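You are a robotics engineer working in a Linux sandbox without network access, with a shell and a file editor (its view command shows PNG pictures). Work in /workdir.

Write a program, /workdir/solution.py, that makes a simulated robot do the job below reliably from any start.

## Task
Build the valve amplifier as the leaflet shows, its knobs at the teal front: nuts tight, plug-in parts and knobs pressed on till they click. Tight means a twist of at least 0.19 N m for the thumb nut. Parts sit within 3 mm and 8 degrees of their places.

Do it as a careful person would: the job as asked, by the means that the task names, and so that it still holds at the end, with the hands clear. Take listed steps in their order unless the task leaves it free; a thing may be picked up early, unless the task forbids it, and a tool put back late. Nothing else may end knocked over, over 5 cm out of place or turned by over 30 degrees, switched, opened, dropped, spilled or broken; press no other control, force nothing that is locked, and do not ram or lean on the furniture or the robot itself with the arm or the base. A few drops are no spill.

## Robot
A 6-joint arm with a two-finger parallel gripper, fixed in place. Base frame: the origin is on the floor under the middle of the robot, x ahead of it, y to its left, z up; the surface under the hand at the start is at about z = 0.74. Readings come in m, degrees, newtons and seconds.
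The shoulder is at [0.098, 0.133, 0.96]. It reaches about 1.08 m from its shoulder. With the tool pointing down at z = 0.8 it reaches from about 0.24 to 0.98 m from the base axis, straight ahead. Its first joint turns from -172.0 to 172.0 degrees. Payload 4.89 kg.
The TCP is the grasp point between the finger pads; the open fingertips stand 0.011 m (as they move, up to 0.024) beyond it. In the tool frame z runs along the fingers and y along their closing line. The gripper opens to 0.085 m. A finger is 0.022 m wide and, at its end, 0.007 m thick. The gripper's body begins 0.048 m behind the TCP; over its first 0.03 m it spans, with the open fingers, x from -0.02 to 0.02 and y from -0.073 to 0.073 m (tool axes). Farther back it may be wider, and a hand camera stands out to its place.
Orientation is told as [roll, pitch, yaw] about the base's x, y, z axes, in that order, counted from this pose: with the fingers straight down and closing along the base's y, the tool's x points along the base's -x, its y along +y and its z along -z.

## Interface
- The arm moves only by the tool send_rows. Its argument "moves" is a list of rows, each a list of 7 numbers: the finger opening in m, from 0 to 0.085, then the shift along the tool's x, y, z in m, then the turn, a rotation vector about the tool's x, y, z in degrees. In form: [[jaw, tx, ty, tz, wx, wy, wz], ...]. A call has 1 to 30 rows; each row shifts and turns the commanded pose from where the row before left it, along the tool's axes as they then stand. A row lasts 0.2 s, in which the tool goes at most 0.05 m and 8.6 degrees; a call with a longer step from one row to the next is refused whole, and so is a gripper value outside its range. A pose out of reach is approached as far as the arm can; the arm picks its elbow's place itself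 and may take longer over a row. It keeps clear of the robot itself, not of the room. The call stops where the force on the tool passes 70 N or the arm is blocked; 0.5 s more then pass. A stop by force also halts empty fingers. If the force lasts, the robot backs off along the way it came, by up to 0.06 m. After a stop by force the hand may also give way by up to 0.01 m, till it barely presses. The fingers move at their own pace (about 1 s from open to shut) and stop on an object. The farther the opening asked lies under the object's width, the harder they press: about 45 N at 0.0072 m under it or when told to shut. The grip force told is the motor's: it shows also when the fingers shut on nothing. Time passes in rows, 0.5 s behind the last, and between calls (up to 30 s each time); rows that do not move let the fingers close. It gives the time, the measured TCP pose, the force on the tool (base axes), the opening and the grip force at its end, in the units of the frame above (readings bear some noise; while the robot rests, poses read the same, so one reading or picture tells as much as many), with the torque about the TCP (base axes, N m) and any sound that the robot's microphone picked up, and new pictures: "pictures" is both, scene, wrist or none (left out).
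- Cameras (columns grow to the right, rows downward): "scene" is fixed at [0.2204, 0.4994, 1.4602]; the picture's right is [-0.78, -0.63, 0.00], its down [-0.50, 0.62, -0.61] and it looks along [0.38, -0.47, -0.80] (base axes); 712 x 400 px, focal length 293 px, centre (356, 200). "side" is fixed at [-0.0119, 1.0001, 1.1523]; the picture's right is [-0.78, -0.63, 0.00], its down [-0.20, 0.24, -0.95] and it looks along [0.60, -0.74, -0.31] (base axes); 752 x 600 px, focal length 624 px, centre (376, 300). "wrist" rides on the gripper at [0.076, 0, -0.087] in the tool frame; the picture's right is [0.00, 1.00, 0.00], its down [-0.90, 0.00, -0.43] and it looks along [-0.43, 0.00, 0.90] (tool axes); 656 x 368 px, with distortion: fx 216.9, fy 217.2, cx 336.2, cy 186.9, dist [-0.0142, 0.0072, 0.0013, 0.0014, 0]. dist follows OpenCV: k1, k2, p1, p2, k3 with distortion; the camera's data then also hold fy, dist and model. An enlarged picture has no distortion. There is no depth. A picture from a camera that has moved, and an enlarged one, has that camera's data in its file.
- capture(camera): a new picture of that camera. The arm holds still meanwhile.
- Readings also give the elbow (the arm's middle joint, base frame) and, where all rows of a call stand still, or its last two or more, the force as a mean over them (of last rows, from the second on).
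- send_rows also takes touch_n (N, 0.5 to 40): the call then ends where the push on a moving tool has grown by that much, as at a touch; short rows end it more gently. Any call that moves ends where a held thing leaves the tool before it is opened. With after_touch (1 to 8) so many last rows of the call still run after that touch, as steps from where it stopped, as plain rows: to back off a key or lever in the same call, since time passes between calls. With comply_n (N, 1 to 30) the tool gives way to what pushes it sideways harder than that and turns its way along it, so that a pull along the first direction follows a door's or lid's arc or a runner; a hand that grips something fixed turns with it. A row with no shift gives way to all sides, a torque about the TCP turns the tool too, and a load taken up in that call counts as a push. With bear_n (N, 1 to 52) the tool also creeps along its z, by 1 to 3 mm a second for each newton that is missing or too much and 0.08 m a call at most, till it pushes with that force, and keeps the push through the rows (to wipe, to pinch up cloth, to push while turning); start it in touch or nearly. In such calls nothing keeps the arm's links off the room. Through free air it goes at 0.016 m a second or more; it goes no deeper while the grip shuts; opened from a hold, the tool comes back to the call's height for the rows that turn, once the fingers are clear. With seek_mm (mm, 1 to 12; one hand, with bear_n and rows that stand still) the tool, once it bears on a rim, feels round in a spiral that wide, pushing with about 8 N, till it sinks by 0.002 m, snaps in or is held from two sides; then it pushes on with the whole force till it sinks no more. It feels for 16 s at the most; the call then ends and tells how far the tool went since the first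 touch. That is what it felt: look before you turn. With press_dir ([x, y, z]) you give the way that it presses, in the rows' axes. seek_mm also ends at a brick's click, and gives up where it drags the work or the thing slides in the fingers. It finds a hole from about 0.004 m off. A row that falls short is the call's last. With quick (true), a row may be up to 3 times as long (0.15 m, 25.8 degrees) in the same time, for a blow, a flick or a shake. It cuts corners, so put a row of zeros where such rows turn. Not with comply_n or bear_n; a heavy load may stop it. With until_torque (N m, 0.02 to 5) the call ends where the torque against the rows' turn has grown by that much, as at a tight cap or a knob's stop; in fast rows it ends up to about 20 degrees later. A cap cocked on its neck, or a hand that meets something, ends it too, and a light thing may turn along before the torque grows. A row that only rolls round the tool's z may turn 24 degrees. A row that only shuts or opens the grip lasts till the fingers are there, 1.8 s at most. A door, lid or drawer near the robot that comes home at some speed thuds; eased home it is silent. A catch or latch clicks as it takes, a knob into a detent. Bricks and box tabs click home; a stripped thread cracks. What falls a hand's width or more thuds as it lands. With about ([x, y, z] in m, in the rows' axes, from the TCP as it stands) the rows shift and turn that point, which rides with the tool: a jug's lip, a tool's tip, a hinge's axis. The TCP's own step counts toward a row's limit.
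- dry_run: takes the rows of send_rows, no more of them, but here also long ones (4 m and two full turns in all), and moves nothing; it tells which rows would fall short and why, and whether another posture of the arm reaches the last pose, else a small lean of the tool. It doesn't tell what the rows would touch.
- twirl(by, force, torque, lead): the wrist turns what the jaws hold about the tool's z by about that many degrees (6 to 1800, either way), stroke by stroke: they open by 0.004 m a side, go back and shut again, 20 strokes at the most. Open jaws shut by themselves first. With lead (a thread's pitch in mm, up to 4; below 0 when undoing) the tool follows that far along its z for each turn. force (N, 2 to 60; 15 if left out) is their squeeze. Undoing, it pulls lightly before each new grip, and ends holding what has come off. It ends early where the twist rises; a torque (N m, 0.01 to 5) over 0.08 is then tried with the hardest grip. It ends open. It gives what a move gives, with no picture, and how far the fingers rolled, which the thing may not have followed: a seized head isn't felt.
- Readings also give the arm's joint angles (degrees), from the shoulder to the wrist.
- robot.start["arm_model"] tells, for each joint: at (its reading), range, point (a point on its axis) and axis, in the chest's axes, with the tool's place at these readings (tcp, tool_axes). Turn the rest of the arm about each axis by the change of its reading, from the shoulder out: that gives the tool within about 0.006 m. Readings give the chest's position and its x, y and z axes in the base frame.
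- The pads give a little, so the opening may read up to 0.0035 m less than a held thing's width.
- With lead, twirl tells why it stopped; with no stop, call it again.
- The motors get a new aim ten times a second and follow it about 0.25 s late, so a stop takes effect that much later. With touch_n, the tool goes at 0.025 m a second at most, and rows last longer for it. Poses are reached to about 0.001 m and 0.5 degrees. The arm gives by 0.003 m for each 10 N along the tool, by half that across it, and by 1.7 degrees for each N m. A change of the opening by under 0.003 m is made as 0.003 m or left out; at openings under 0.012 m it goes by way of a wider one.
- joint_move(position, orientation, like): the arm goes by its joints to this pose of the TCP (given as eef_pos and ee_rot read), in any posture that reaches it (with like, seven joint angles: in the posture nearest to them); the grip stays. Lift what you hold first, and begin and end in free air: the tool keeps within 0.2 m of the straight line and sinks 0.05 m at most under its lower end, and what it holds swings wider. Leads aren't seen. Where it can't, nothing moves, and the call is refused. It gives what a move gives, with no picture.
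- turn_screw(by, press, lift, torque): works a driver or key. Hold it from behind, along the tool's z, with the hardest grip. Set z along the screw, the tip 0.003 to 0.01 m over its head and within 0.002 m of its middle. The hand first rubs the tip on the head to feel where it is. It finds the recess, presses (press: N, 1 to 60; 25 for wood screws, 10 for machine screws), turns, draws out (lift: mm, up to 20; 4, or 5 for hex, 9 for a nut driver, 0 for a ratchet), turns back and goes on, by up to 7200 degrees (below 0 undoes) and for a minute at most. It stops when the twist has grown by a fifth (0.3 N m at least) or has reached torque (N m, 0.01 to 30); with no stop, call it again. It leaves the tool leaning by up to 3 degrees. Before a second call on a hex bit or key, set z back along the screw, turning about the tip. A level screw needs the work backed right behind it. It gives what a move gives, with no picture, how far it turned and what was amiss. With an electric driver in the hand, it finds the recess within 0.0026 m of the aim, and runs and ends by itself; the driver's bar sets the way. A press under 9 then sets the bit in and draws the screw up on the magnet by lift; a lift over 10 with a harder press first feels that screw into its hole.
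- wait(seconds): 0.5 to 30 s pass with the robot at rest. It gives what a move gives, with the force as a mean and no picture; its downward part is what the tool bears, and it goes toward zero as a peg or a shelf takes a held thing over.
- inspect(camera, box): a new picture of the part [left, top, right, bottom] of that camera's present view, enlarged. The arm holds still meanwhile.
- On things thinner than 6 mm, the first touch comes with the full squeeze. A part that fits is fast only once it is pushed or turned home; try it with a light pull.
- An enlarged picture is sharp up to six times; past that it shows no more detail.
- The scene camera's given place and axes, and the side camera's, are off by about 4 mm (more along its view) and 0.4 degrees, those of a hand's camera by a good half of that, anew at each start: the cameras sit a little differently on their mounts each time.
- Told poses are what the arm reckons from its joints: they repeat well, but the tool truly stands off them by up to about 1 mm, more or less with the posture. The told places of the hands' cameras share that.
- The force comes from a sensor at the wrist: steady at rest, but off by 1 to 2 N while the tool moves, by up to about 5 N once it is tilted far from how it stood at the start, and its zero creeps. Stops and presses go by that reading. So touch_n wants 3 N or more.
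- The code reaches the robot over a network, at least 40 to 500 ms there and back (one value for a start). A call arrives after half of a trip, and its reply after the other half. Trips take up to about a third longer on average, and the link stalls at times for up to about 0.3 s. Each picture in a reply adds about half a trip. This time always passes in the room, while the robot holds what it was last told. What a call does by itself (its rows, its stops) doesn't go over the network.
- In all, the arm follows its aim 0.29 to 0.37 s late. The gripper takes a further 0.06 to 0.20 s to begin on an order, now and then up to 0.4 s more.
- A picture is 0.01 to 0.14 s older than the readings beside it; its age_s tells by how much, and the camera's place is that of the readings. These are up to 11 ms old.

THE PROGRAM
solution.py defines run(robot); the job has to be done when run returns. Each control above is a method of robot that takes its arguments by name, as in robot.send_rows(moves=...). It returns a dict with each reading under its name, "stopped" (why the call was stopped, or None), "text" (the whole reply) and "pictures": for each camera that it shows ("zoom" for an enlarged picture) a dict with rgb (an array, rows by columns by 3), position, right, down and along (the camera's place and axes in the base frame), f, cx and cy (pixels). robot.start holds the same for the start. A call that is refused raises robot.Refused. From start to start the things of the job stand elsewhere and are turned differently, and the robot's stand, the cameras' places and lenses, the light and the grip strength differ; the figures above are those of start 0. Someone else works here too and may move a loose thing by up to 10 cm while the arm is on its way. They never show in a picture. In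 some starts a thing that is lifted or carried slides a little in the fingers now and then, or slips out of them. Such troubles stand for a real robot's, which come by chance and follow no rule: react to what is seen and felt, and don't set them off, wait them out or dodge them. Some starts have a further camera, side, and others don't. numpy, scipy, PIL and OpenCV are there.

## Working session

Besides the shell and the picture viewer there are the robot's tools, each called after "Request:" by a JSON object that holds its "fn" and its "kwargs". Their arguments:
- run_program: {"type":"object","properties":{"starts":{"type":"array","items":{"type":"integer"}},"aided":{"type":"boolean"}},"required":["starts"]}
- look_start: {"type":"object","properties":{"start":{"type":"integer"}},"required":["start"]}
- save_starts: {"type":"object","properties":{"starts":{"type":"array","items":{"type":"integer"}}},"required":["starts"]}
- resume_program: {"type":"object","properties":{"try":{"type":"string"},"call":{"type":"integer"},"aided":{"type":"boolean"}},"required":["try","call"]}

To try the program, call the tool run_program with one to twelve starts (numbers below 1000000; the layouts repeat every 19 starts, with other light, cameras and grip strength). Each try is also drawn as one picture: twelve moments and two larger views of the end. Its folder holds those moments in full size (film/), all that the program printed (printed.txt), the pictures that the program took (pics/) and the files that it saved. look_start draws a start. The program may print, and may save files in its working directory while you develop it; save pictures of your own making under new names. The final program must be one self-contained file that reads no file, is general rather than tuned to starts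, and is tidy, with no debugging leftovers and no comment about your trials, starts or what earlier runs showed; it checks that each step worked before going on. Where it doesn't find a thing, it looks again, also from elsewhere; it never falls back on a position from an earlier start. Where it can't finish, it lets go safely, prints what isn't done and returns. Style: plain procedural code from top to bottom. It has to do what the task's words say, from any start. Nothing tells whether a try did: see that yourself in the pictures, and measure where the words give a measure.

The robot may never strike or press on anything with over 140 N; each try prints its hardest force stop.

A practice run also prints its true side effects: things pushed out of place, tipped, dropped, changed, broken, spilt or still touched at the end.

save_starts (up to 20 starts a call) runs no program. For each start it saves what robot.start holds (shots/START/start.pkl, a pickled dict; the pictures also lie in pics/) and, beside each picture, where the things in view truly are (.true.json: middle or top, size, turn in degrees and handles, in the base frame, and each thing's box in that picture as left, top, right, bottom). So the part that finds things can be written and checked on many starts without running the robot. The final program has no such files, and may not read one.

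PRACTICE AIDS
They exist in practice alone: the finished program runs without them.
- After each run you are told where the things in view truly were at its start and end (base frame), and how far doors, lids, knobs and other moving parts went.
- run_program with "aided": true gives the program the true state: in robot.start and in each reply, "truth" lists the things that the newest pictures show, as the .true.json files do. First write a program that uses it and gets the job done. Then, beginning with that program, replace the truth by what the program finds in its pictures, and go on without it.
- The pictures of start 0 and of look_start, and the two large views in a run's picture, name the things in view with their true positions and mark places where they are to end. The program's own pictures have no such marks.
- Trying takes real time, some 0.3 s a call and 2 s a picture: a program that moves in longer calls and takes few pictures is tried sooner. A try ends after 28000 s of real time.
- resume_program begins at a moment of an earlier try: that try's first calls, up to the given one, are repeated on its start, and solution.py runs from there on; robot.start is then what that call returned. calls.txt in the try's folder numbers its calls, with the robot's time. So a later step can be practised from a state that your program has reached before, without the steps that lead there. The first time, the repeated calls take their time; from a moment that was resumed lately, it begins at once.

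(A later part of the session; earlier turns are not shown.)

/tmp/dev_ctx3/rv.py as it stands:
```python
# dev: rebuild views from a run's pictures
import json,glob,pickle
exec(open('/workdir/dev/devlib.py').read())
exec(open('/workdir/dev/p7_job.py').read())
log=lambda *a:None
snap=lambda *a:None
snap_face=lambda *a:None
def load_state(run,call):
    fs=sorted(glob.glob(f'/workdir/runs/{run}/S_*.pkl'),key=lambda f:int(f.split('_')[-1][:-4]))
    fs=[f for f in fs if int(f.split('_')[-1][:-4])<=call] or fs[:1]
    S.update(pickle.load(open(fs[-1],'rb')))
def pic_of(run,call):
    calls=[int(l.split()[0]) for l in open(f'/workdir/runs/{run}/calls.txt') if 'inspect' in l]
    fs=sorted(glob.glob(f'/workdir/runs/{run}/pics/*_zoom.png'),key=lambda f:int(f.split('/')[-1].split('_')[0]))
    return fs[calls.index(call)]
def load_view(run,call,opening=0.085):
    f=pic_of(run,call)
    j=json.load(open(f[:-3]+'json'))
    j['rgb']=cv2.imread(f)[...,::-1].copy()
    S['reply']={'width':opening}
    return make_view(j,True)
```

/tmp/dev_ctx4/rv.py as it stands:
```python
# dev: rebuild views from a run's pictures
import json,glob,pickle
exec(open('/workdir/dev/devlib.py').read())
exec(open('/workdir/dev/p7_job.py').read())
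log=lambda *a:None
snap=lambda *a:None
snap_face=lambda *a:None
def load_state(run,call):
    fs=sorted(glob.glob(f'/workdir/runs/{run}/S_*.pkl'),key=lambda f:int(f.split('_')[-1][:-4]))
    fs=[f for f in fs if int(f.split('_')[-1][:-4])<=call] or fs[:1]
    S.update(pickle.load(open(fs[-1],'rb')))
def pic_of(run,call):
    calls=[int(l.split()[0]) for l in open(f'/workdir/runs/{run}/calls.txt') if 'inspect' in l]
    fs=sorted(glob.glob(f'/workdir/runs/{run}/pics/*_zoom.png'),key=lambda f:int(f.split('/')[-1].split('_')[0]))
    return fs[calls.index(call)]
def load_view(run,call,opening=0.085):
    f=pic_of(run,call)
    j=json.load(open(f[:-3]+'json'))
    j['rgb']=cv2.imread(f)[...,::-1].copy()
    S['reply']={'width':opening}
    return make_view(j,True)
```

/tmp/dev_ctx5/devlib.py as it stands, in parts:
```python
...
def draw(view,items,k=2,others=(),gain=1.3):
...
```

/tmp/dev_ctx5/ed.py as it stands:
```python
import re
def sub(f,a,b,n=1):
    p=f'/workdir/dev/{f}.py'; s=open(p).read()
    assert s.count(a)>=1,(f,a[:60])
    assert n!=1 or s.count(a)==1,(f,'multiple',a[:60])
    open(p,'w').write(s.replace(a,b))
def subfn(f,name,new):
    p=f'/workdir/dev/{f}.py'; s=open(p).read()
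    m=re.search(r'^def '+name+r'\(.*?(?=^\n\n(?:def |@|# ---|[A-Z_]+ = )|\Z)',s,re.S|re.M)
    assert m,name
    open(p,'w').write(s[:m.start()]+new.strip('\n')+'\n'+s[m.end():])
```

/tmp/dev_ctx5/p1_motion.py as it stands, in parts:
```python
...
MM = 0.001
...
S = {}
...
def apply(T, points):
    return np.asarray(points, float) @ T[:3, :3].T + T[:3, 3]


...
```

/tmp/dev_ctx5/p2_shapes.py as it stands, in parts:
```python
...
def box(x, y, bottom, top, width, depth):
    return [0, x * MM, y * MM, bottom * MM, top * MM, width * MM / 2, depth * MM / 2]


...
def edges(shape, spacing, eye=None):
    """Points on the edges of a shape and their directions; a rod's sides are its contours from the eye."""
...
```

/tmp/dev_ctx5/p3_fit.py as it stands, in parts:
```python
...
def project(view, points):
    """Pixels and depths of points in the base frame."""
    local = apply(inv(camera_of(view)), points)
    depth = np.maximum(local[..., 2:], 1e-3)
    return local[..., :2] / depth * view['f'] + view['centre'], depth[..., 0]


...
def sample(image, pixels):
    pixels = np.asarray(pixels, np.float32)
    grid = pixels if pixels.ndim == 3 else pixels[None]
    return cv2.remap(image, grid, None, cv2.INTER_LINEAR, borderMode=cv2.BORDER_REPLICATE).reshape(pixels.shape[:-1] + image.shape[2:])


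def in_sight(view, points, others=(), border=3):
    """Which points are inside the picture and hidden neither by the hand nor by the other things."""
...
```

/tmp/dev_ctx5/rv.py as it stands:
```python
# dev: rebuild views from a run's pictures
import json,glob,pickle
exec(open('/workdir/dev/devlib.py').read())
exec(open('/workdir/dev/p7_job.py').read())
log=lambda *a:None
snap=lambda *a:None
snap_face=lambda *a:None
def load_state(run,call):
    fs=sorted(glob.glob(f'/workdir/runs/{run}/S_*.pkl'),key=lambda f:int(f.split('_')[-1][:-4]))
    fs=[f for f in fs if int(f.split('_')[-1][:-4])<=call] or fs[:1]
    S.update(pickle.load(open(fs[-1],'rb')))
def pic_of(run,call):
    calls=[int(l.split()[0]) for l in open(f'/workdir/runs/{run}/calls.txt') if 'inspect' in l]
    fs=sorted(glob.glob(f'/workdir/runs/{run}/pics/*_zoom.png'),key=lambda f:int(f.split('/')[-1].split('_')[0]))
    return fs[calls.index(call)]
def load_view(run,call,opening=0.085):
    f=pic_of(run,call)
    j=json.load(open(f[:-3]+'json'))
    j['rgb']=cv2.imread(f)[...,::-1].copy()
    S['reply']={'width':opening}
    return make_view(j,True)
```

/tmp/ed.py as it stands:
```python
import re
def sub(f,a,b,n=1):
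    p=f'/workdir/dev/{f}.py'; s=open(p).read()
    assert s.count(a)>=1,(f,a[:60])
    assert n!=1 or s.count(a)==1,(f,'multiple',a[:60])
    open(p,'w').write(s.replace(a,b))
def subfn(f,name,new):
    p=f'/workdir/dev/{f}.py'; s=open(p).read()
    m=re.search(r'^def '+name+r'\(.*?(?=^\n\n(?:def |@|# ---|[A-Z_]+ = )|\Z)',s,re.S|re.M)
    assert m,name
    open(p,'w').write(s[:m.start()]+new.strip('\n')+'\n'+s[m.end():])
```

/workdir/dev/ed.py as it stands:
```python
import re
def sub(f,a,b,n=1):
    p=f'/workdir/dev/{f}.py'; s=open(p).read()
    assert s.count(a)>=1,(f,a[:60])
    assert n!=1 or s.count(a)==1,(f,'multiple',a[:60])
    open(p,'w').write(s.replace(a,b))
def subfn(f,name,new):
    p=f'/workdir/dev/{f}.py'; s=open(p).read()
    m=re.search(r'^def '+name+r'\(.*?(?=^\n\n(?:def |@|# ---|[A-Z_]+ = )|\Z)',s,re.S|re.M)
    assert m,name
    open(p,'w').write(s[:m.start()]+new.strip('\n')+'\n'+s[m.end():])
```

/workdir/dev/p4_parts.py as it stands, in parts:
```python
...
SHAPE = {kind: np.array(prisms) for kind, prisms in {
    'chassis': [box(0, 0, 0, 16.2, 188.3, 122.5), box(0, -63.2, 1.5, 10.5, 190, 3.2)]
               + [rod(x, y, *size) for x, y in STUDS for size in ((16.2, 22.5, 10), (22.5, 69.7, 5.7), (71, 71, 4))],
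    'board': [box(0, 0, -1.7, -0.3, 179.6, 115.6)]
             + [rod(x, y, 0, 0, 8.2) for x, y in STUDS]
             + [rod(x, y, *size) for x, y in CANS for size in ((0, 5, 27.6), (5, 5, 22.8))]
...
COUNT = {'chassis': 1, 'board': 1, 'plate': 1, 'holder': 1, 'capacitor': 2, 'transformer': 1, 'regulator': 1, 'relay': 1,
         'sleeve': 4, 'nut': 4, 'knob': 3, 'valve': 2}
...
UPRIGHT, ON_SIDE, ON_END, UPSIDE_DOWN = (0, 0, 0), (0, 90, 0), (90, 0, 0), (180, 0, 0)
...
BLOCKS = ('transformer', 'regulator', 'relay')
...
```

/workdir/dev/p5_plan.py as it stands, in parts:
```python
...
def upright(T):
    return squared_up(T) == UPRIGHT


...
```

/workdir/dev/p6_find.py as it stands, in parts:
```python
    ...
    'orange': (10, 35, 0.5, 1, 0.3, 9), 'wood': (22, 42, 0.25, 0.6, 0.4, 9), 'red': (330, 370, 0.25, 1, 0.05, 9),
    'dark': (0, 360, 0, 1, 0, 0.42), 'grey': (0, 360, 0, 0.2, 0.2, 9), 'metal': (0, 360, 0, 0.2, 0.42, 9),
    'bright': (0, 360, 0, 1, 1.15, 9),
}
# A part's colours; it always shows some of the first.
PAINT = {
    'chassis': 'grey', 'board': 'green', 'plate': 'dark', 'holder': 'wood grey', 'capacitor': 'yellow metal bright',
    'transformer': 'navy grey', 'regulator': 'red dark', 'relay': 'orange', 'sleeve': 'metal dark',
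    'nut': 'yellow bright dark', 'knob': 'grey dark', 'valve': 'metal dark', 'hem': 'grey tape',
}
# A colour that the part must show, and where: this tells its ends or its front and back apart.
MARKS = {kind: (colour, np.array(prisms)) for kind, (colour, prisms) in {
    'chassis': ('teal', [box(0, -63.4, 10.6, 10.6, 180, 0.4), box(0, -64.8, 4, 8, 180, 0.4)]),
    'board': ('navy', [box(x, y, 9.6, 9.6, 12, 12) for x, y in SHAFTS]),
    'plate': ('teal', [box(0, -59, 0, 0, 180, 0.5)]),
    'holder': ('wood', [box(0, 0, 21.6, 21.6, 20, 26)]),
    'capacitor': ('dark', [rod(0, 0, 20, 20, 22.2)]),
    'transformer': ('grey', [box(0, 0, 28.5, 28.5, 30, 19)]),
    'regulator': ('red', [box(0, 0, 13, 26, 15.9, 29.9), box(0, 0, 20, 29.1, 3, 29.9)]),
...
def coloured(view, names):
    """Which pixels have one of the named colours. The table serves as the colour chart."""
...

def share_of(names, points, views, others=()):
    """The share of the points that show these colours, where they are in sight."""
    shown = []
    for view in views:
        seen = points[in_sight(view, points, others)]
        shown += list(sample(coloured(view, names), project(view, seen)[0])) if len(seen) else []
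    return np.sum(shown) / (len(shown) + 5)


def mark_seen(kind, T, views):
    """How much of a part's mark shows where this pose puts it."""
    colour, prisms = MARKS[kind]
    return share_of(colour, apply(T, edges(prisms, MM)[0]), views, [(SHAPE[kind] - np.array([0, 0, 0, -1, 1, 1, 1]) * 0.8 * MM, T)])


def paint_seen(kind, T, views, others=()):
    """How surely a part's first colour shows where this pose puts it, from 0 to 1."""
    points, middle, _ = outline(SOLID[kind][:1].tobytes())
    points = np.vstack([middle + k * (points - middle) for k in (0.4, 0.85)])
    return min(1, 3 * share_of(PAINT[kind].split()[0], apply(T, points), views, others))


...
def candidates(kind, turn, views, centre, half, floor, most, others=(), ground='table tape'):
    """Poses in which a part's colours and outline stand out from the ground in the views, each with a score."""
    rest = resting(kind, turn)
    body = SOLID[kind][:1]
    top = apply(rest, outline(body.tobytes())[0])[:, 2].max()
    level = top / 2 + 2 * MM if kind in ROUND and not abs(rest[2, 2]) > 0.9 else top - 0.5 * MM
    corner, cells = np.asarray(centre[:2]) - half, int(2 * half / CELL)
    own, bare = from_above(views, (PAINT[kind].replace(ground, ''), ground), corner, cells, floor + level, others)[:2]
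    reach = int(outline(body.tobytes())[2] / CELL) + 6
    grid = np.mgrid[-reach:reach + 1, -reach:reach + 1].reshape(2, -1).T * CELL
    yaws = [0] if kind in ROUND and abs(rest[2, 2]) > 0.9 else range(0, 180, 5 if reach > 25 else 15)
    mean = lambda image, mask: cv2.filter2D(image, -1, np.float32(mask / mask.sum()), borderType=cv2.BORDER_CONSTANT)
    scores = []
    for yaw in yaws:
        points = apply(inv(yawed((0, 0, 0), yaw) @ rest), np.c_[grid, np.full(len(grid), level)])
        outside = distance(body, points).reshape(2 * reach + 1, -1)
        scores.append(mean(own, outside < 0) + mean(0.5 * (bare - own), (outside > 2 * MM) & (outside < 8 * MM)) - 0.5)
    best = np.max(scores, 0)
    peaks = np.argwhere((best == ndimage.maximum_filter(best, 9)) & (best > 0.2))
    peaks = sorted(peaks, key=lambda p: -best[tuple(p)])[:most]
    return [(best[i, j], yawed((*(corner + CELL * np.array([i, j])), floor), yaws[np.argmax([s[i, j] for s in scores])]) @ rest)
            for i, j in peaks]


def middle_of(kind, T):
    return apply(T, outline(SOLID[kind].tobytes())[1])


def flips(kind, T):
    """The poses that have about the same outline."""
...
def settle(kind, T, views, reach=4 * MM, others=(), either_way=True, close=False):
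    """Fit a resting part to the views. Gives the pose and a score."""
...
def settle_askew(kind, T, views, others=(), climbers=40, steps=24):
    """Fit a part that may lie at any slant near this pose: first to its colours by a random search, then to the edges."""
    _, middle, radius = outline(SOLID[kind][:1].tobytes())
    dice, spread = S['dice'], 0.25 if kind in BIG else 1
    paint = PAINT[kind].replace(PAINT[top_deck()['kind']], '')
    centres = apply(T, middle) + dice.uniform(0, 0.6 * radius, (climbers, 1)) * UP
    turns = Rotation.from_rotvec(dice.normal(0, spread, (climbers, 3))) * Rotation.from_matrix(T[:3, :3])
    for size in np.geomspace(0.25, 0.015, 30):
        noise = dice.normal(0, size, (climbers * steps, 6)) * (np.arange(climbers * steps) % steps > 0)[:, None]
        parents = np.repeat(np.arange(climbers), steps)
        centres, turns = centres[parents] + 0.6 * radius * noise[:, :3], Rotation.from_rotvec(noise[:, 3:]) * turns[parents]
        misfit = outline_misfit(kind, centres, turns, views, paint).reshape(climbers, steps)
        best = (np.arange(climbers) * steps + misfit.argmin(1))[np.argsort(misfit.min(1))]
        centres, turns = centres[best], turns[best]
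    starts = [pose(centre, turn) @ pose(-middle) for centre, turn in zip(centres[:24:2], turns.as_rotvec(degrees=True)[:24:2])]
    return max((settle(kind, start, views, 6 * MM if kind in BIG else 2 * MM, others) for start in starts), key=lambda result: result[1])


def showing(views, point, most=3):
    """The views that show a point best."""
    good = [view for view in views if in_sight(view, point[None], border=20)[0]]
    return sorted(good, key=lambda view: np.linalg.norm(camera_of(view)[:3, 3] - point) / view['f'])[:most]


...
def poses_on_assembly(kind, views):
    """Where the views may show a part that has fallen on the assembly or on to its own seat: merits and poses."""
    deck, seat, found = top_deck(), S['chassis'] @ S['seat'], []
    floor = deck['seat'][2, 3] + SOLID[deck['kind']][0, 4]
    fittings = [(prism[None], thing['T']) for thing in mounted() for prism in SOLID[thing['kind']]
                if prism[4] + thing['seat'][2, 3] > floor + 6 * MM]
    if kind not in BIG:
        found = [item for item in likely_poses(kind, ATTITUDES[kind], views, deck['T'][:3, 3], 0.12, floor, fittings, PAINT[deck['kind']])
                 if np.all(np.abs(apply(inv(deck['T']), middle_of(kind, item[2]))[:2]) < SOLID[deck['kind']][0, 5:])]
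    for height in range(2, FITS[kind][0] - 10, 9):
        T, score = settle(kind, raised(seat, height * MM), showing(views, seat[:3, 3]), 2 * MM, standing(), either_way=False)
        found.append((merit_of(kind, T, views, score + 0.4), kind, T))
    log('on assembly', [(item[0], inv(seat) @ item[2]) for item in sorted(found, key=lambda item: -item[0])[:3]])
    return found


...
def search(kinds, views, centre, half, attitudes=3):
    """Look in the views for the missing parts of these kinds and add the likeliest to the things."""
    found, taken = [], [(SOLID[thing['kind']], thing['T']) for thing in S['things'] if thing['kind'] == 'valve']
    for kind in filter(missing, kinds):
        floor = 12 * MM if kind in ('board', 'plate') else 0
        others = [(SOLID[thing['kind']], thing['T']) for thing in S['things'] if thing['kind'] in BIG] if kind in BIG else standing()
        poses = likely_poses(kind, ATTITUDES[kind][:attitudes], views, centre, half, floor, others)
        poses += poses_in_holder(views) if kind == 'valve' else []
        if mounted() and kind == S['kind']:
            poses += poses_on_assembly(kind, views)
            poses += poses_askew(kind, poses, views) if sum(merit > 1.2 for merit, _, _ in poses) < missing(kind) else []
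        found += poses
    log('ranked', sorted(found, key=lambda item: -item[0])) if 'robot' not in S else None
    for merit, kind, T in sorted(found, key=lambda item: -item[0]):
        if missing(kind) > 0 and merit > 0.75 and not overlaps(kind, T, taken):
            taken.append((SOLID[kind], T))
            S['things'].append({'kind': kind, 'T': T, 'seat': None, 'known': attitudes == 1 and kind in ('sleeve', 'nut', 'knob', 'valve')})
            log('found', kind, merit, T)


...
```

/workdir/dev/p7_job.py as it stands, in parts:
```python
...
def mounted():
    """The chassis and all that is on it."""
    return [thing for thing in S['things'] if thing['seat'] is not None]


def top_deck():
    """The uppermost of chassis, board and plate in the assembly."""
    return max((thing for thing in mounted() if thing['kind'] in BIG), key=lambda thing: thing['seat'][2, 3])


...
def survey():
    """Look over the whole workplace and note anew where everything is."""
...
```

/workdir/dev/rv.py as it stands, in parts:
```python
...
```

View /tmp/m.png

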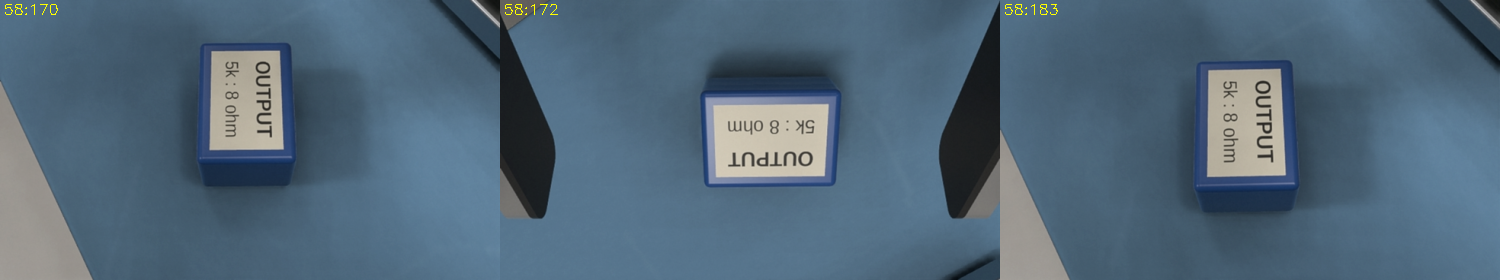

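```bash
cd /workdir; grep -n 'transf' runs/031_start58/log.txt | cut -c1-150 | head; awk '{c=substr($2,2)+0} c>=150 && c<=181' runs/031_start58/log.txt | cut -c1-150; cat > /tmp/t5.py <<'E'
exec(open('/workdir/dev/rv.py').read())
for c in (58,79,150,172):
    load_state('031_start58',c); print(c,[(t['T'][:3,3]) for t in S['things'] if t['kind']=='transformer'],S['lost'])
E
python3 /tmp/t5.py
```

```text
24:    48 c25 found transformer 0.85 <858.8 -601.6 761.0|101.0 41.6 -101.0>
83:   326 c157 confirm transformer 0.77 0.85 [-1.98 0.48 -0.0000]
84:   326 c157 plan transformer False <-15.5 -6.6 14.0|-78.7 52.1 -52.1> <589.8 -300.4 761.2|90.7 52.4 -90.7>
85:   329 c159 confirm transformer 0.51 0.93 [-2.61 3.56 -0.0000]
86:   335 c162 shut transformer 29.90 28.00 36.40 [-0.80 -1.30 1.70]
89:   349 c170 confirm transformer 0.64 0.90 [-10.91 -26.18 -0.0000]
90:   349 c170 plan transformer False <-9.6 0.0 28.2|0.0 145.0 0.0> <566.8 -312.5 740.2|0.0 0.0 -40.0>
91:   356 c172 confirm transformer 0.39 0.92 [2.50 0.44 0.0000]
92:   356 c172 trouble the transformer is not where it was
94:   372 c181 found transformer 1.34 <590.5 -318.6 740.2|-0.0 -0.0 149.8>
   314 c150 lower 1.20 [0.30 -0.20 0.10] True
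   316 c151 press 10 {} <-0.1 0.6 1.1|0.1 0.2 0.1> [-0.80 1.30 8.40] False None
   316 c152    ! send_rows {'heard': 'snap'}
   318 c152 press 36 {} <-0.5 0.9 -6.0|0.4 0.2 0.1> [-2.90 5.40 27.20] True None
   322 c155 DONE capacitor
   326 c157 confirm transformer 0.77 0.85 [-1.98 0.48 -0.0000]
   326 c157 plan transformer False <-15.5 -6.6 14.0|-78.7 52.1 -52.1> <589.8 -300.4 761.2|90.7 52.4 -90.7>
   329 c159 confirm transformer 0.51 0.93 [-2.61 3.56 -0.0000]
   335 c162 shut transformer 29.90 28.00 36.40 [-0.80 -1.30 1.70]
   335 c163 held 0.35 [-1.68 0.26 -1.43] [0.67 -2.60 0.17]
   344 c166 lower 0.25 [-0.10 -1.20 1.40] True
   349 c170 confirm transformer 0.64 0.90 [-10.91 -26.18 -0.0000]
   349 c170 plan transformer False <-9.6 0.0 28.2|0.0 145.0 0.0> <566.8 -312.5 740.2|0.0 0.0 -40.0>
   356 c172 confirm transformer 0.39 0.92 [2.50 0.44 0.0000]
   356 c172 trouble the transformer is not where it was
   372 c181 on assembly [[0.81 <-67.3 -46.5 23.7|5.3 90.8 -4.2>] [0.80 <10.1 -43.3 22.6|-125.5 2.3 125.0>] [0.72 <-0.3 1.0 21.8|-1.5 0.7 0.7>]]
   372 c181 found transformer 1.34 <590.5 -318.6 740.2|-0.0 -0.0 149.8>
   372 c181   truth [-1.52 -0.61 0.16] {'centre': [0.592, -0.318, 0.754], 'size': [0.042, 0.03, 0.028], 'yaw': 150.0, 'tilt': 0, 'foot_top_z': [0.74, 
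58 [array([ 0.859, -0.602,  0.761])] {}
79 [array([ 0.859, -0.602,  0.761])] {'capacitor': array([ 0.567, -0.312,  0.823])}
150 [array([ 0.859, -0.602,  0.761])] {}
172 [] {'transformer': array([ 0.585, -0.315,  0.761])}
```

```bash
cd /workdir; cat > dev/resurvey.py <<'E'
# dev: replay the first survey of recorded runs
exec(open('/workdir/dev/rv.py').read())
import sys,os,re
runs=[r for p in sys.argv[2:] for r in sorted(glob.glob(f'/workdir/runs/{p}')) if glob.glob(r+'/S_*.pkl') and os.path.exists(r+'/calls.txt')]
for r in runs[int(sys.argv[1])::2]:
    run=os.path.basename(r);S.clear();load_state(run,0);L=open(r+'/log.txt').read().splitlines()
    end=[int(l.split()[1][1:]) for l in L if 'found' in l][0]
    kit=[l for l in L if ' kit ' in l]
    if not kit: continue
    c=np.array([float(x) for x in kit[0].split('[')[1].strip(']').split()]);c[2]=.74
    S.update(things=[],clutter=[],rests=[],lost={},refuted=[],twist=np.eye(4),certainty=np.diag(np.repeat([2, 0.4], 3) ** -2.0),table=.74,kind='board',tint=np.array([85.0, 115.0, 140.0]))
    views=[load_view(run,int(l.split()[0])) for l in open(r+'/calls.txt') if 'inspect' in l and int(l.split()[0])<=end]
    locate_kit=lambda: c; look_all_over=lambda: views; got=[]
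    log=lambda *a: got.append(a) if a[0] in('found','ranked') else None
    survey();low={};out=[]
    for a in got:
        if a[0]=='found':
            low[a[1]]=min(low.get(a[1],9),a[2])
            if a[1] not in BLOCKS[1:] and a[1]!='capacitor' and not upright(a[3]) or a[1] in('capacitor',*BLOCKS[1:]) and abs(a[3][2,2])>.5 and a[1]=='capacitor': out.append('ATT '+a[1])
    margin={}
    for a in got:
        if a[0]=='ranked':
            for m,k,T in a[1]:
                if min([np.linalg.norm(middle_of(k,T)-middle_of(t['kind'],t['T'])) for t in S['things'] if t['kind']==k],default=1)>.02: margin[k]=max(margin.get(k,0),m)
    print(run[-2:],len(S['things']),' '.join(f"{k[:3]} {low.get(k,0):.2f}/{margin.get(k,0):.2f}" for k in COUNT if low.get(k,0)<1.05 or low[k]-margin.get(k,0)<.15),out,flush=True)
E
python3 - <<'E'
exec(open('/workdir/dev/ed.py').read())
sub('p6_find',"""    'bright': (0, 360, 0, 1, 1.15, 9),
""","""    'cream': (20, 75, 0.1, 0.35, 0.6, 9), 'bright': (0, 360, 0, 1, 1.15, 9),
""")
sub('p6_find',"'transformer': 'navy grey',","'transformer': 'navy grey cream',")
sub('p6_find',"'transformer': ('grey', [","'transformer': ('grey cream', [")
E
export OMP_NUM_THREADS=1; (python3 dev/resurvey.py 0 '022*' '031*' > /tmp/s0 2>&1 & python3 dev/resurvey.py 1 '022*' '031*' > /tmp/s1 2>&1; wait); cat /tmp/s0 /tmp/s1
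```

```text
38 22 tra 1.00/0.31 []
40 22 hol 1.02/0.79 []
Traceback (most recent call last):
  File "/workdir/dev/resurvey.py", line 7, in <module>
    end=[int(l.split()[1][1:]) for l in L if 'found' in l][0]
        ~~~~~~~~~~~~~~~~~~~~~~~~~~~~~~~~~~~~~~~~~~~~~~~~~~^^^
IndexError: list index out of range
Traceback (most recent call last):
  File "/workdir/dev/resurvey.py", line 7, in <module>
    end=[int(l.split()[1][1:]) for l in L if 'found' in l][0]
        ~~~~~~~~~~~~~~~~~~~~~~~~~~~~~~~~~~~~~~~~~~~~~~~~~~^^^
IndexError: list index out of range
```

```bash
cd /workdir; sed -i "s|    end=\[int(l.split()\[1\]\[1:\]) for l in L if 'found' in l\]\[0\]|    end=([int(l.split()[1][1:]) for l in L if 'found' in l]+[0])[0]|; s|if not kit: continue|if not kit or not end: continue|" dev/resurvey.py; export OMP_NUM_THREADS=1; (python3 dev/resurvey.py 0 '022*' '031*' > /tmp/s0 2>&1 & python3 dev/resurvey.py 1 '022*' '031*' > /tmp/s1 2>&1; wait); cat /tmp/s0 /tmp/s1
```

```text
38 22 tra 1.00/0.31 []
40 22 hol 1.02/0.79 []
44 22 hol 1.03/0.72 []
47 22  []
58 22 hol 0.91/0.64 tra 0.75/0.33 kno 1.07/0.96 ['ATT transformer']
63 22  []
69 22 hol 0.99/0.80 tra 0.77/0.31 []
71 22 boa 0.97/0.58 []
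73 22 hol 1.05/0.95 []
75 22 hol 1.05/0.76 []
41 22  []
43 22  []
45 22 hol 0.89/0.68 tra 0.89/0.12 []
61 22 hol 0.94/0.84 []
68 22 hol 0.96/0.73 []
70 22 tra 0.98/0.20 []
72 22 tra 1.05/0.22 []
74 22 hol 0.91/0.68 []
```

```bash
cd /workdir; cat > /tmp/t6.py <<'E'
exec(open('/workdir/dev/rv.py').read())
import sys
ims=[]
for run,kind in (('031_start58','transformer'),('031_start69','transformer'),('022_start45','transformer'),('031_start61','holder'),('031_start73','holder')):
    S.clear();load_state(run,0);S.update(twist=np.eye(4),table=.74)
    r='/workdir/runs/'+run;L=open(r+'/log.txt').read().splitlines();end=[int(l.split()[1][1:]) for l in L if 'found' in l][0]
    views=[load_view(run,int(l.split()[0])) for l in open(r+'/calls.txt') if 'inspect' in l and int(l.split()[0])<=end]
    S['things']=[];n=0
    for match,T in candidates(kind,UPRIGHT,views,S['centre'],.6,.74,7)[:4]:
        near=showing(views,middle_of(kind,T))
        if not near: continue
        U,s=settle(kind,T,near,4*MM);print(run[-2:],kind,T[:2,3],len(near),'match %.2f score %.2f paint %.2f'%(match,s,paint_seen(kind,U,near)))
        if n<(1 if kind!='holder' else 3):
          for v in near[:2 if kind!='holder' else 1]:
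            im=draw(v,[(SHAPE[kind],U)],2);u,w=(project(v,middle_of(kind,U))[0]*2).astype(int)
            im=cv2.copyMakeBorder(im,160,160,160,160,0);ims.append(im[w:w+320,u:u+320])
        n+=1
while len(ims)%4: ims.append(ims[0]*0)
cv2.imwrite('/tmp/m.png',np.vstack([np.hstack(ims[k:k+4]) for k in range(0,len(ims),4)]))
E
python3 /tmp/t6.py
```

```text
58 transformer [ 0.107 -0.874] 1 match 0.54 score 0.61 paint 0.00
58 transformer [ 0.061 -0.71 ] 2 match 0.53 score 0.44 paint 0.00
58 transformer [ 0.851 -0.622] 2 match 0.51 score 0.55 paint 0.66
58 transformer [ 0.323 -0.798] 2 match 0.45 score 0.45 paint 0.00
69 transformer [0.428 0.445] 1 match 0.65 score 0.81 paint 0.02
69 transformer [ 0.652 -0.091] 1 match 0.55 score 0.56 paint 0.00
69 transformer [ 0.974 -0.043] 1 match 0.53 score 0.35 paint 0.00
69 transformer [0.598 0.309] 2 match 0.45 score 0.33 paint 0.00
45 transformer [0.46  0.527] 2 match 0.57 score 0.82 paint 0.38
45 transformer [ 0.878 -0.087] 1 match 0.54 score 0.34 paint 0.00
45 transformer [0.24  0.187] 1 match 0.44 score 0.40 paint 0.00
45 transformer [0.754 0.031] 3 match 0.44 score 0.22 paint 0.00
61 holder [0.863 0.202] 1 match 0.72 score 0.57 paint 1.00
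61 holder [0.815 0.25 ] 1 match 0.64 score 0.51 paint 1.00
61 holder [0.755 0.42 ] 2 match 0.63 score 0.64 paint 1.00
61 holder [0.797 0.134] 1 match 0.55 score 0.51 paint 1.00
73 holder [ 0.653 -0.059] 1 match 0.75 score 0.65 paint 1.00
73 holder [0.653 0.001] 2 match 0.67 score 0.50 paint 1.00
73 holder [ 0.559 -0.067] 2 match 0.63 score 0.46 paint 1.00
73 holder [ 0.537 -0.067] 2 match 0.62 score 0.54 paint 1.00
```

View /tmp/m.png

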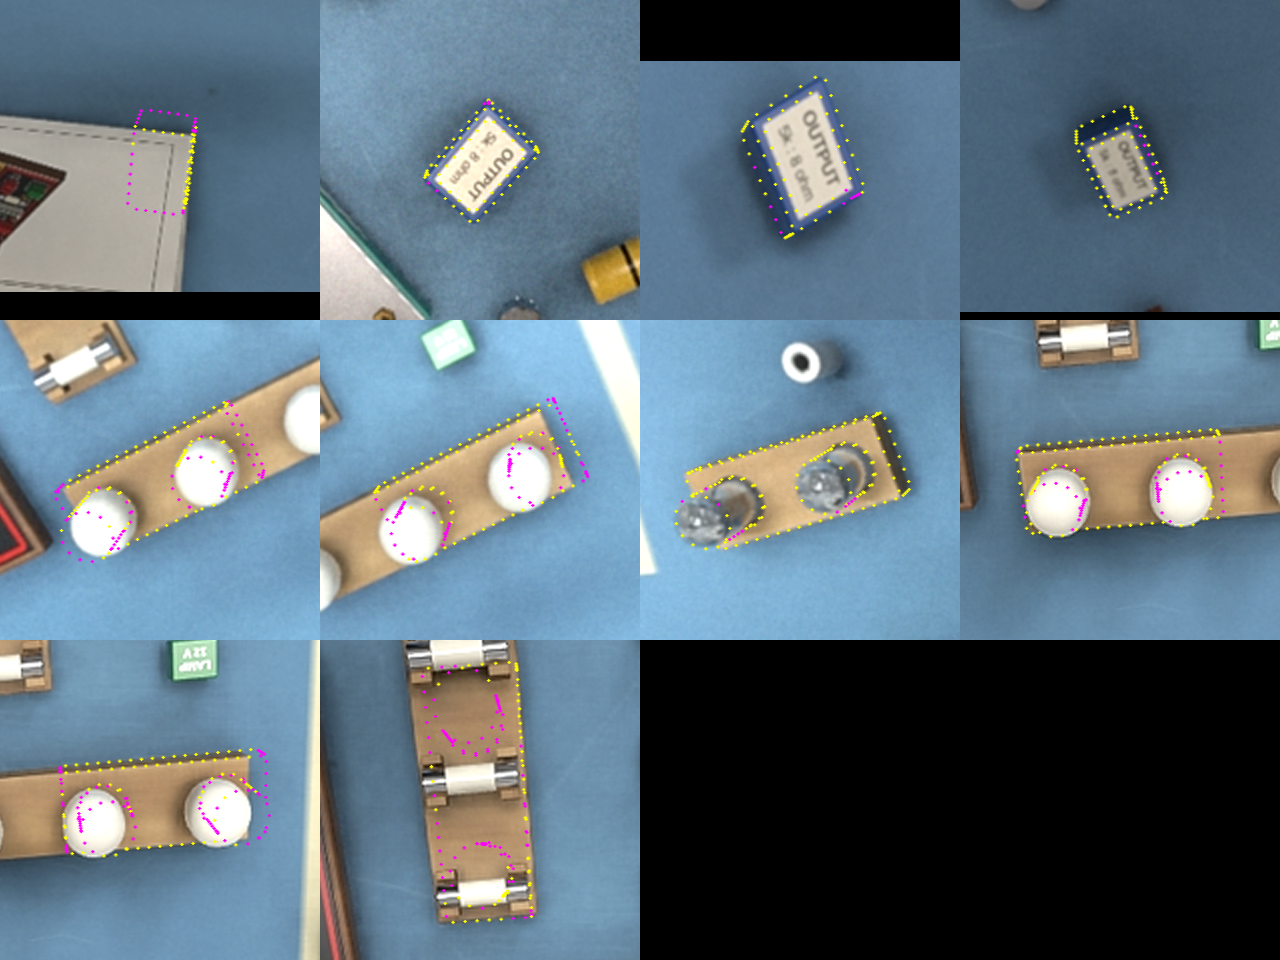

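```bash
cd /workdir; python3 - <<'E'
exec(open('/workdir/dev/ed.py').read())
s=open('/workdir/dev/p6_find.py').read()
a=s.index("    'dark': (0, 360, 0, 1, 0, 0.42)"); b=s.index("# A colour that the part must show")
s=s[:a]+"""    'dark': (0, 360, 0, 1, 0, 0.42), 'grey': (0, 360, 0, 0.2, 0.2, 9), 'metal': (0, 360, 0, 0.2, 0.42, 9),
    'dull': (0, 360, 0, 0.2, 0.2, 1.15), 'paper': (0, 90, 0, 0.35, 0.7, 9), 'bright': (0, 360, 0, 1, 1.15, 9),
}
# The colours of which a part always shows some, and its further colours.
PAINT = {
    'chassis': ('grey', ''), 'board': ('green', ''), 'plate': ('dark', ''), 'holder': ('wood', 'dull'), 'hem': ('grey', 'tape'),
    'capacitor': ('yellow', 'metal bright'), 'transformer': ('navy paper', 'metal'), 'regulator': ('red', 'dark'),
    'relay': ('orange', ''), 'sleeve': ('metal', 'dark'), 'nut': ('yellow', 'bright dark'), 'knob': ('grey', 'dark'),
    'valve': ('metal', 'dark'),
}
"""+s[b:]
open('/workdir/dev/p6_find.py','w').write(s)
sub('p6_find',"    'holder': ('wood', [box(0, 0, 21.6, 21.6, 20, 26)]),\n","")
sub('p6_find',"'transformer': ('grey cream', [","'transformer': ('paper metal', [")
sub('p6_find',"How surely a part's first colour shows","How surely a part's main colour shows")
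sub('p6_find',"PAINT[kind].split()[0]","PAINT[kind][0]")
sub('p6_find',"(PAINT[kind].replace(ground, ''), ground)","(colours_of(kind, ground), ground)")
sub('p6_find',"paint = PAINT[kind].replace(PAINT[top_deck()['kind']], '')","paint = colours_of(kind, PAINT[top_deck()['kind']][0] if mounted() else '')")
sub('p6_find',"fittings, PAINT[deck['kind']])","fittings, PAINT[deck['kind']][0])")
sub('p6_find',"def share_of(",'''def colours_of(kind, ground):
    """The colours that tell a part from this ground."""
    return ' '.join(name for name in ' '.join(PAINT[kind]).split() if name not in ground.split())


def share_of(''')
sub('p6_find',"merit > 0.75 and","merit > 0.7 and")
E
grep -n "PAINT" dev/p[1-7]*.py | cut -c1-140; export OMP_NUM_THREADS=1; (python3 dev/resurvey.py 0 '022*' '031*' > /tmp/s0 2>&1 & python3 dev/resurvey.py 1 '022*' '031*' > /tmp/s1 2>&1; wait); cat /tmp/s0 /tmp/s1
```

```text
dev/p6_find.py:14:PAINT = {
dev/p6_find.py:54:    return ' '.join(name for name in ' '.join(PAINT[kind]).split() if name not in ground.split())
dev/p6_find.py:76:    return min(1, 3 * share_of(PAINT[kind][0], apply(T, points), views, others))
dev/p6_find.py:194:    paint = colours_of(kind, PAINT[top_deck()['kind']][0] if mounted() else '')
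dev/p6_find.py:253:        found = [item for item in likely_poses(kind, ATTITUDES[kind], views, deck['T'][:3, 3], 0.12, floor, fittings, PAI
38 22  []
40 22 hol 1.02/0.59 []
44 22 hol 1.02/0.53 []
47 22  []
58 22 hol 0.90/0.52 tra 0.74/0.62 kno 1.07/0.96 []
63 22  []
69 22 hol 1.00/0.59 []
71 22 boa 0.97/0.58 []
73 22  []
75 22 hol 1.04/0.52 []
41 22  []
43 22  []
45 22 hol 0.89/0.55 []
61 22 hol 0.94/0.64 []
68 22 hol 0.96/0.59 []
70 22 tra 1.02/0.59 []
72 22  []
74 22 hol 0.91/0.63 []
```

```bash
cd /workdir; grep -h -m1 'study chassis' runs/022*/log.txt runs/031*/log.txt | sed 's/.*study chassis//' | cut -c1-90
```

```text
 0.86 <571.5 376.0 740.8|0.2 0.2 89.8> <0.8 -1.6 0.7|0.0 -0.1 -0.2> [0.31 0.00]
 0.87 <593.3 239.0 741.3|0.1 0.0 -30.8> <0.9 1.2 1.0|0.1 0.0 -0.4> [0.28 0.00]
 0.88 <536.0 -302.9 740.8|0.1 0.1 -0.8> <-0.8 -2.5 -1.9|0.0 -0.2 -0.2> [0.26 0.00]
 0.91 <456.5 322.4 741.4|0.2 -0.1 -91.6> <-0.7 0.7 -0.6|0.1 0.3 -0.1> [0.31 0.00]
 0.86 <510.5 499.6 741.1|0.1 -0.0 94.5> <-1.0 1.9 -1.6|0.1 -0.1 -0.1> [0.20 0.00]
 0.85 <416.4 283.8 741.2|-0.1 0.2 -93.4> <0.3 1.8 -4.2|0.2 0.3 -0.0> [0.21 0.00]
 0.88 <625.7 384.6 740.6|-0.1 0.0 -77.1> <0.7 0.8 -0.6|-0.0 -0.2 -0.1> [0.20 0.00]
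 0.89 <551.2 -474.9 740.7|0.1 -0.0 3.7> <0.1 0.8 -7.9|0.1 -0.0 -0.0> [0.08 0.00]
 0.83 <486.6 464.9 740.2|-0.1 0.1 -49.1> <2.0 -0.2 -1.8|0.2 0.1 0.1> [0.17 0.00]
 0.91 <510.3 500.1 741.7|0.2 -0.2 94.4> <1.1 3.1 0.1|0.4 -0.0 -0.0> [0.49 0.00]
 0.87 <402.7 520.9 740.4|-0.2 0.1 -49.0> <-0.7 0.3 2.3|0.2 0.1 -0.4> [0.21 0.00]
 0.83 <557.9 390.4 740.7|0.1 0.0 -90.0> <0.3 -0.4 4.1|0.0 0.2 0.2> [0.22 0.00]
 0.80 <433.3 -599.0 740.1|0.0 0.2 -176.7> <-0.3 0.2 -0.2|0.1 -0.2 0.3> [0.20 0.00]
 0.82 <570.3 -492.7 740.5|0.2 -0.2 -162.7> <1.2 -1.3 0.5|-0.0 -0.0 -0.0> [0.19 0.00]
 0.84 <573.7 443.5 741.1|0.1 0.2 -86.0> <3.5 1.1 0.1|-0.3 0.1 0.0> [0.29 0.00]
 0.90 <395.0 415.4 741.3|-0.0 0.3 -111.4> <-0.3 -0.9 -1.7|-0.0 -0.0 0.1> [0.37 0.00]
 0.89 <607.5 340.3 740.4|-0.0 0.2 -90.0> <1.1 0.8 -2.4|-0.0 0.2 0.2> [0.23 0.00]
 0.86 <599.9 294.8 740.4|0.1 -0.1 177.6> <1.7 -1.1 -2.6|0.1 -0.0 -0.1> [0.20 0.00]
```

```bash
cd /workdir; cat > /tmp/t7.py <<'E'
exec(open('/workdir/dev/rv.py').read())
ims=[]
for r in sorted(glob.glob('/workdir/runs/031*')+glob.glob('/workdir/runs/022*')):
    if not glob.glob(r+'/S_*') or not os.path.exists(r+'/calls.txt'): continue
    run=os.path.basename(r);L=open(r+'/log.txt').read().splitlines()
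    st=[l for l in L if 'study chassis' in l]
    if not st or not [l for l in L if 'found' in l]: continue
    S.clear();load_state(run,0);end=int(st[0].split()[1][1:]);a=[int(l.split()[1][1:]) for l in L if 'found' in l][0]
    views=[load_view(run,int(l.split()[0])) for l in open(r+'/calls.txt') if 'inspect' in l and a<int(l.split()[0])<=end]
    T=S['chassis'];out=[]
    for F in flips('chassis',T):
        pts=apply(F,edges(MARKS['chassis'][1],MM)[0]);H=[]
        for v in views:
            coloured(v,'teal');p=pts[in_sight(v,pts,[(SHAPE['chassis'] - np.array([0, 0, 0, -1, 1, 1, 1]) * 0.8 * MM, F)])]
            if len(p): H.append(sample(v['hsv'],project(v,p)[0]))
        H=np.vstack(H);out.append(f"h{np.percentile(H[:,0],[10,50,90]).round()} s{np.percentile(H[:,1],[10,50,90]).round(2)} m{mark_seen('chassis',F,views):.2f} w{((H[:,0]>150)&(H[:,0]<196)&(H[:,1]>.4)).mean():.2f}")
    print(run[-2:],*out)
    if run[-2:] in('58','61'): ims+=[cv2.resize(v['rgb'][::-1,::-1,::-1],(500,280)) for v in (views*2)[:6]]
cv2.imwrite('/tmp/m.png',np.vstack([np.hstack(ims[k:k+3]) for k in range(0,6,3)]))
E
python3 /tmp/t7.py
```

```text
38 h[165. 170. 177.] s[0.21 0.33 0.43] m0.31 w0.30 h[205. 207. 209.] s[0.12 0.34 0.39] m0.00 w0.00
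40 h[171. 181. 197.] s[0.13 0.37 0.48] m0.27 w0.35 h[204. 206. 207.] s[0.22 0.32 0.37] m0.00 w0.00
41 h[166. 172. 197.] s[0.23 0.35 0.46] m0.26 w0.27 h[205. 206. 208.] s[0.18 0.36 0.38] m0.00 w0.00
43 h[176. 183. 195.] s[0.19 0.37 0.49] m0.30 w0.41 h[205. 207. 210.] s[0.23 0.3  0.36] m0.00 w0.00
44 h[163. 170. 179.] s[0.23 0.36 0.41] m0.21 w0.19 h[204. 206. 208.] s[0.16 0.34 0.37] m0.00 w0.00
45 h[169. 177. 195.] s[0.13 0.3  0.46] m0.21 w0.33 h[205. 207. 209.] s[0.15 0.28 0.34] m0.00 w0.00
47 h[170. 180. 194.] s[0.12 0.29 0.51] m0.19 w0.26 h[204. 206. 207.] s[0.17 0.25 0.3 ] m0.00 w0.00
58 h[169. 171. 180.] s[0.23 0.35 0.4 ] m0.09 w0.07 h[205. 206. 209.] s[0.14 0.35 0.38] m0.00 w0.00
61 h[173. 181. 196.] s[0.14 0.33 0.54] m0.15 w0.28 h[206. 208. 212.] s[0.14 0.22 0.31] m0.00 w0.00
63 h[169. 173. 180.] s[0.25 0.37 0.48] m0.45 w0.42 h[206. 208. 211.] s[0.17 0.34 0.38] m0.00 w0.00
68 h[167. 174. 187.] s[0.11 0.28 0.5 ] m0.20 w0.25 h[206. 208. 209.] s[0.15 0.26 0.34] m0.00 w0.00
69 h[170. 181. 195.] s[0.16 0.36 0.46] m0.22 w0.37 h[202. 205. 209.] s[0.15 0.27 0.34] m0.00 w0.00
70 h[163. 180. 195.] s[0.11 0.34 0.48] m0.18 w0.31 h[203. 207. 209.] s[0.17 0.26 0.33] m0.00 w0.00
71 h[162. 174. 193.] s[0.05 0.33 0.49] m0.20 w0.29 h[204. 205. 207.] s[0.18 0.28 0.34] m0.00 w0.00
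72 h[172. 180. 194.] s[0.13 0.32 0.47] m0.27 w0.41 h[204. 207. 209.] s[0.17 0.27 0.34] m0.00 w0.00
73 h[172. 176. 188.] s[0.2  0.37 0.53] m0.37 w0.36 h[206. 207. 210.] s[0.13 0.23 0.35] m0.00 w0.00
74 h[170. 179. 197.] s[0.11 0.34 0.49] m0.24 w0.31 h[206. 208. 210.] s[0.16 0.27 0.34] m0.00 w0.00
75 h[165. 172. 195.] s[0.22 0.34 0.45] m0.20 w0.24 h[204. 207. 210.] s[0.12 0.33 0.37] m0.00 w0.00
```

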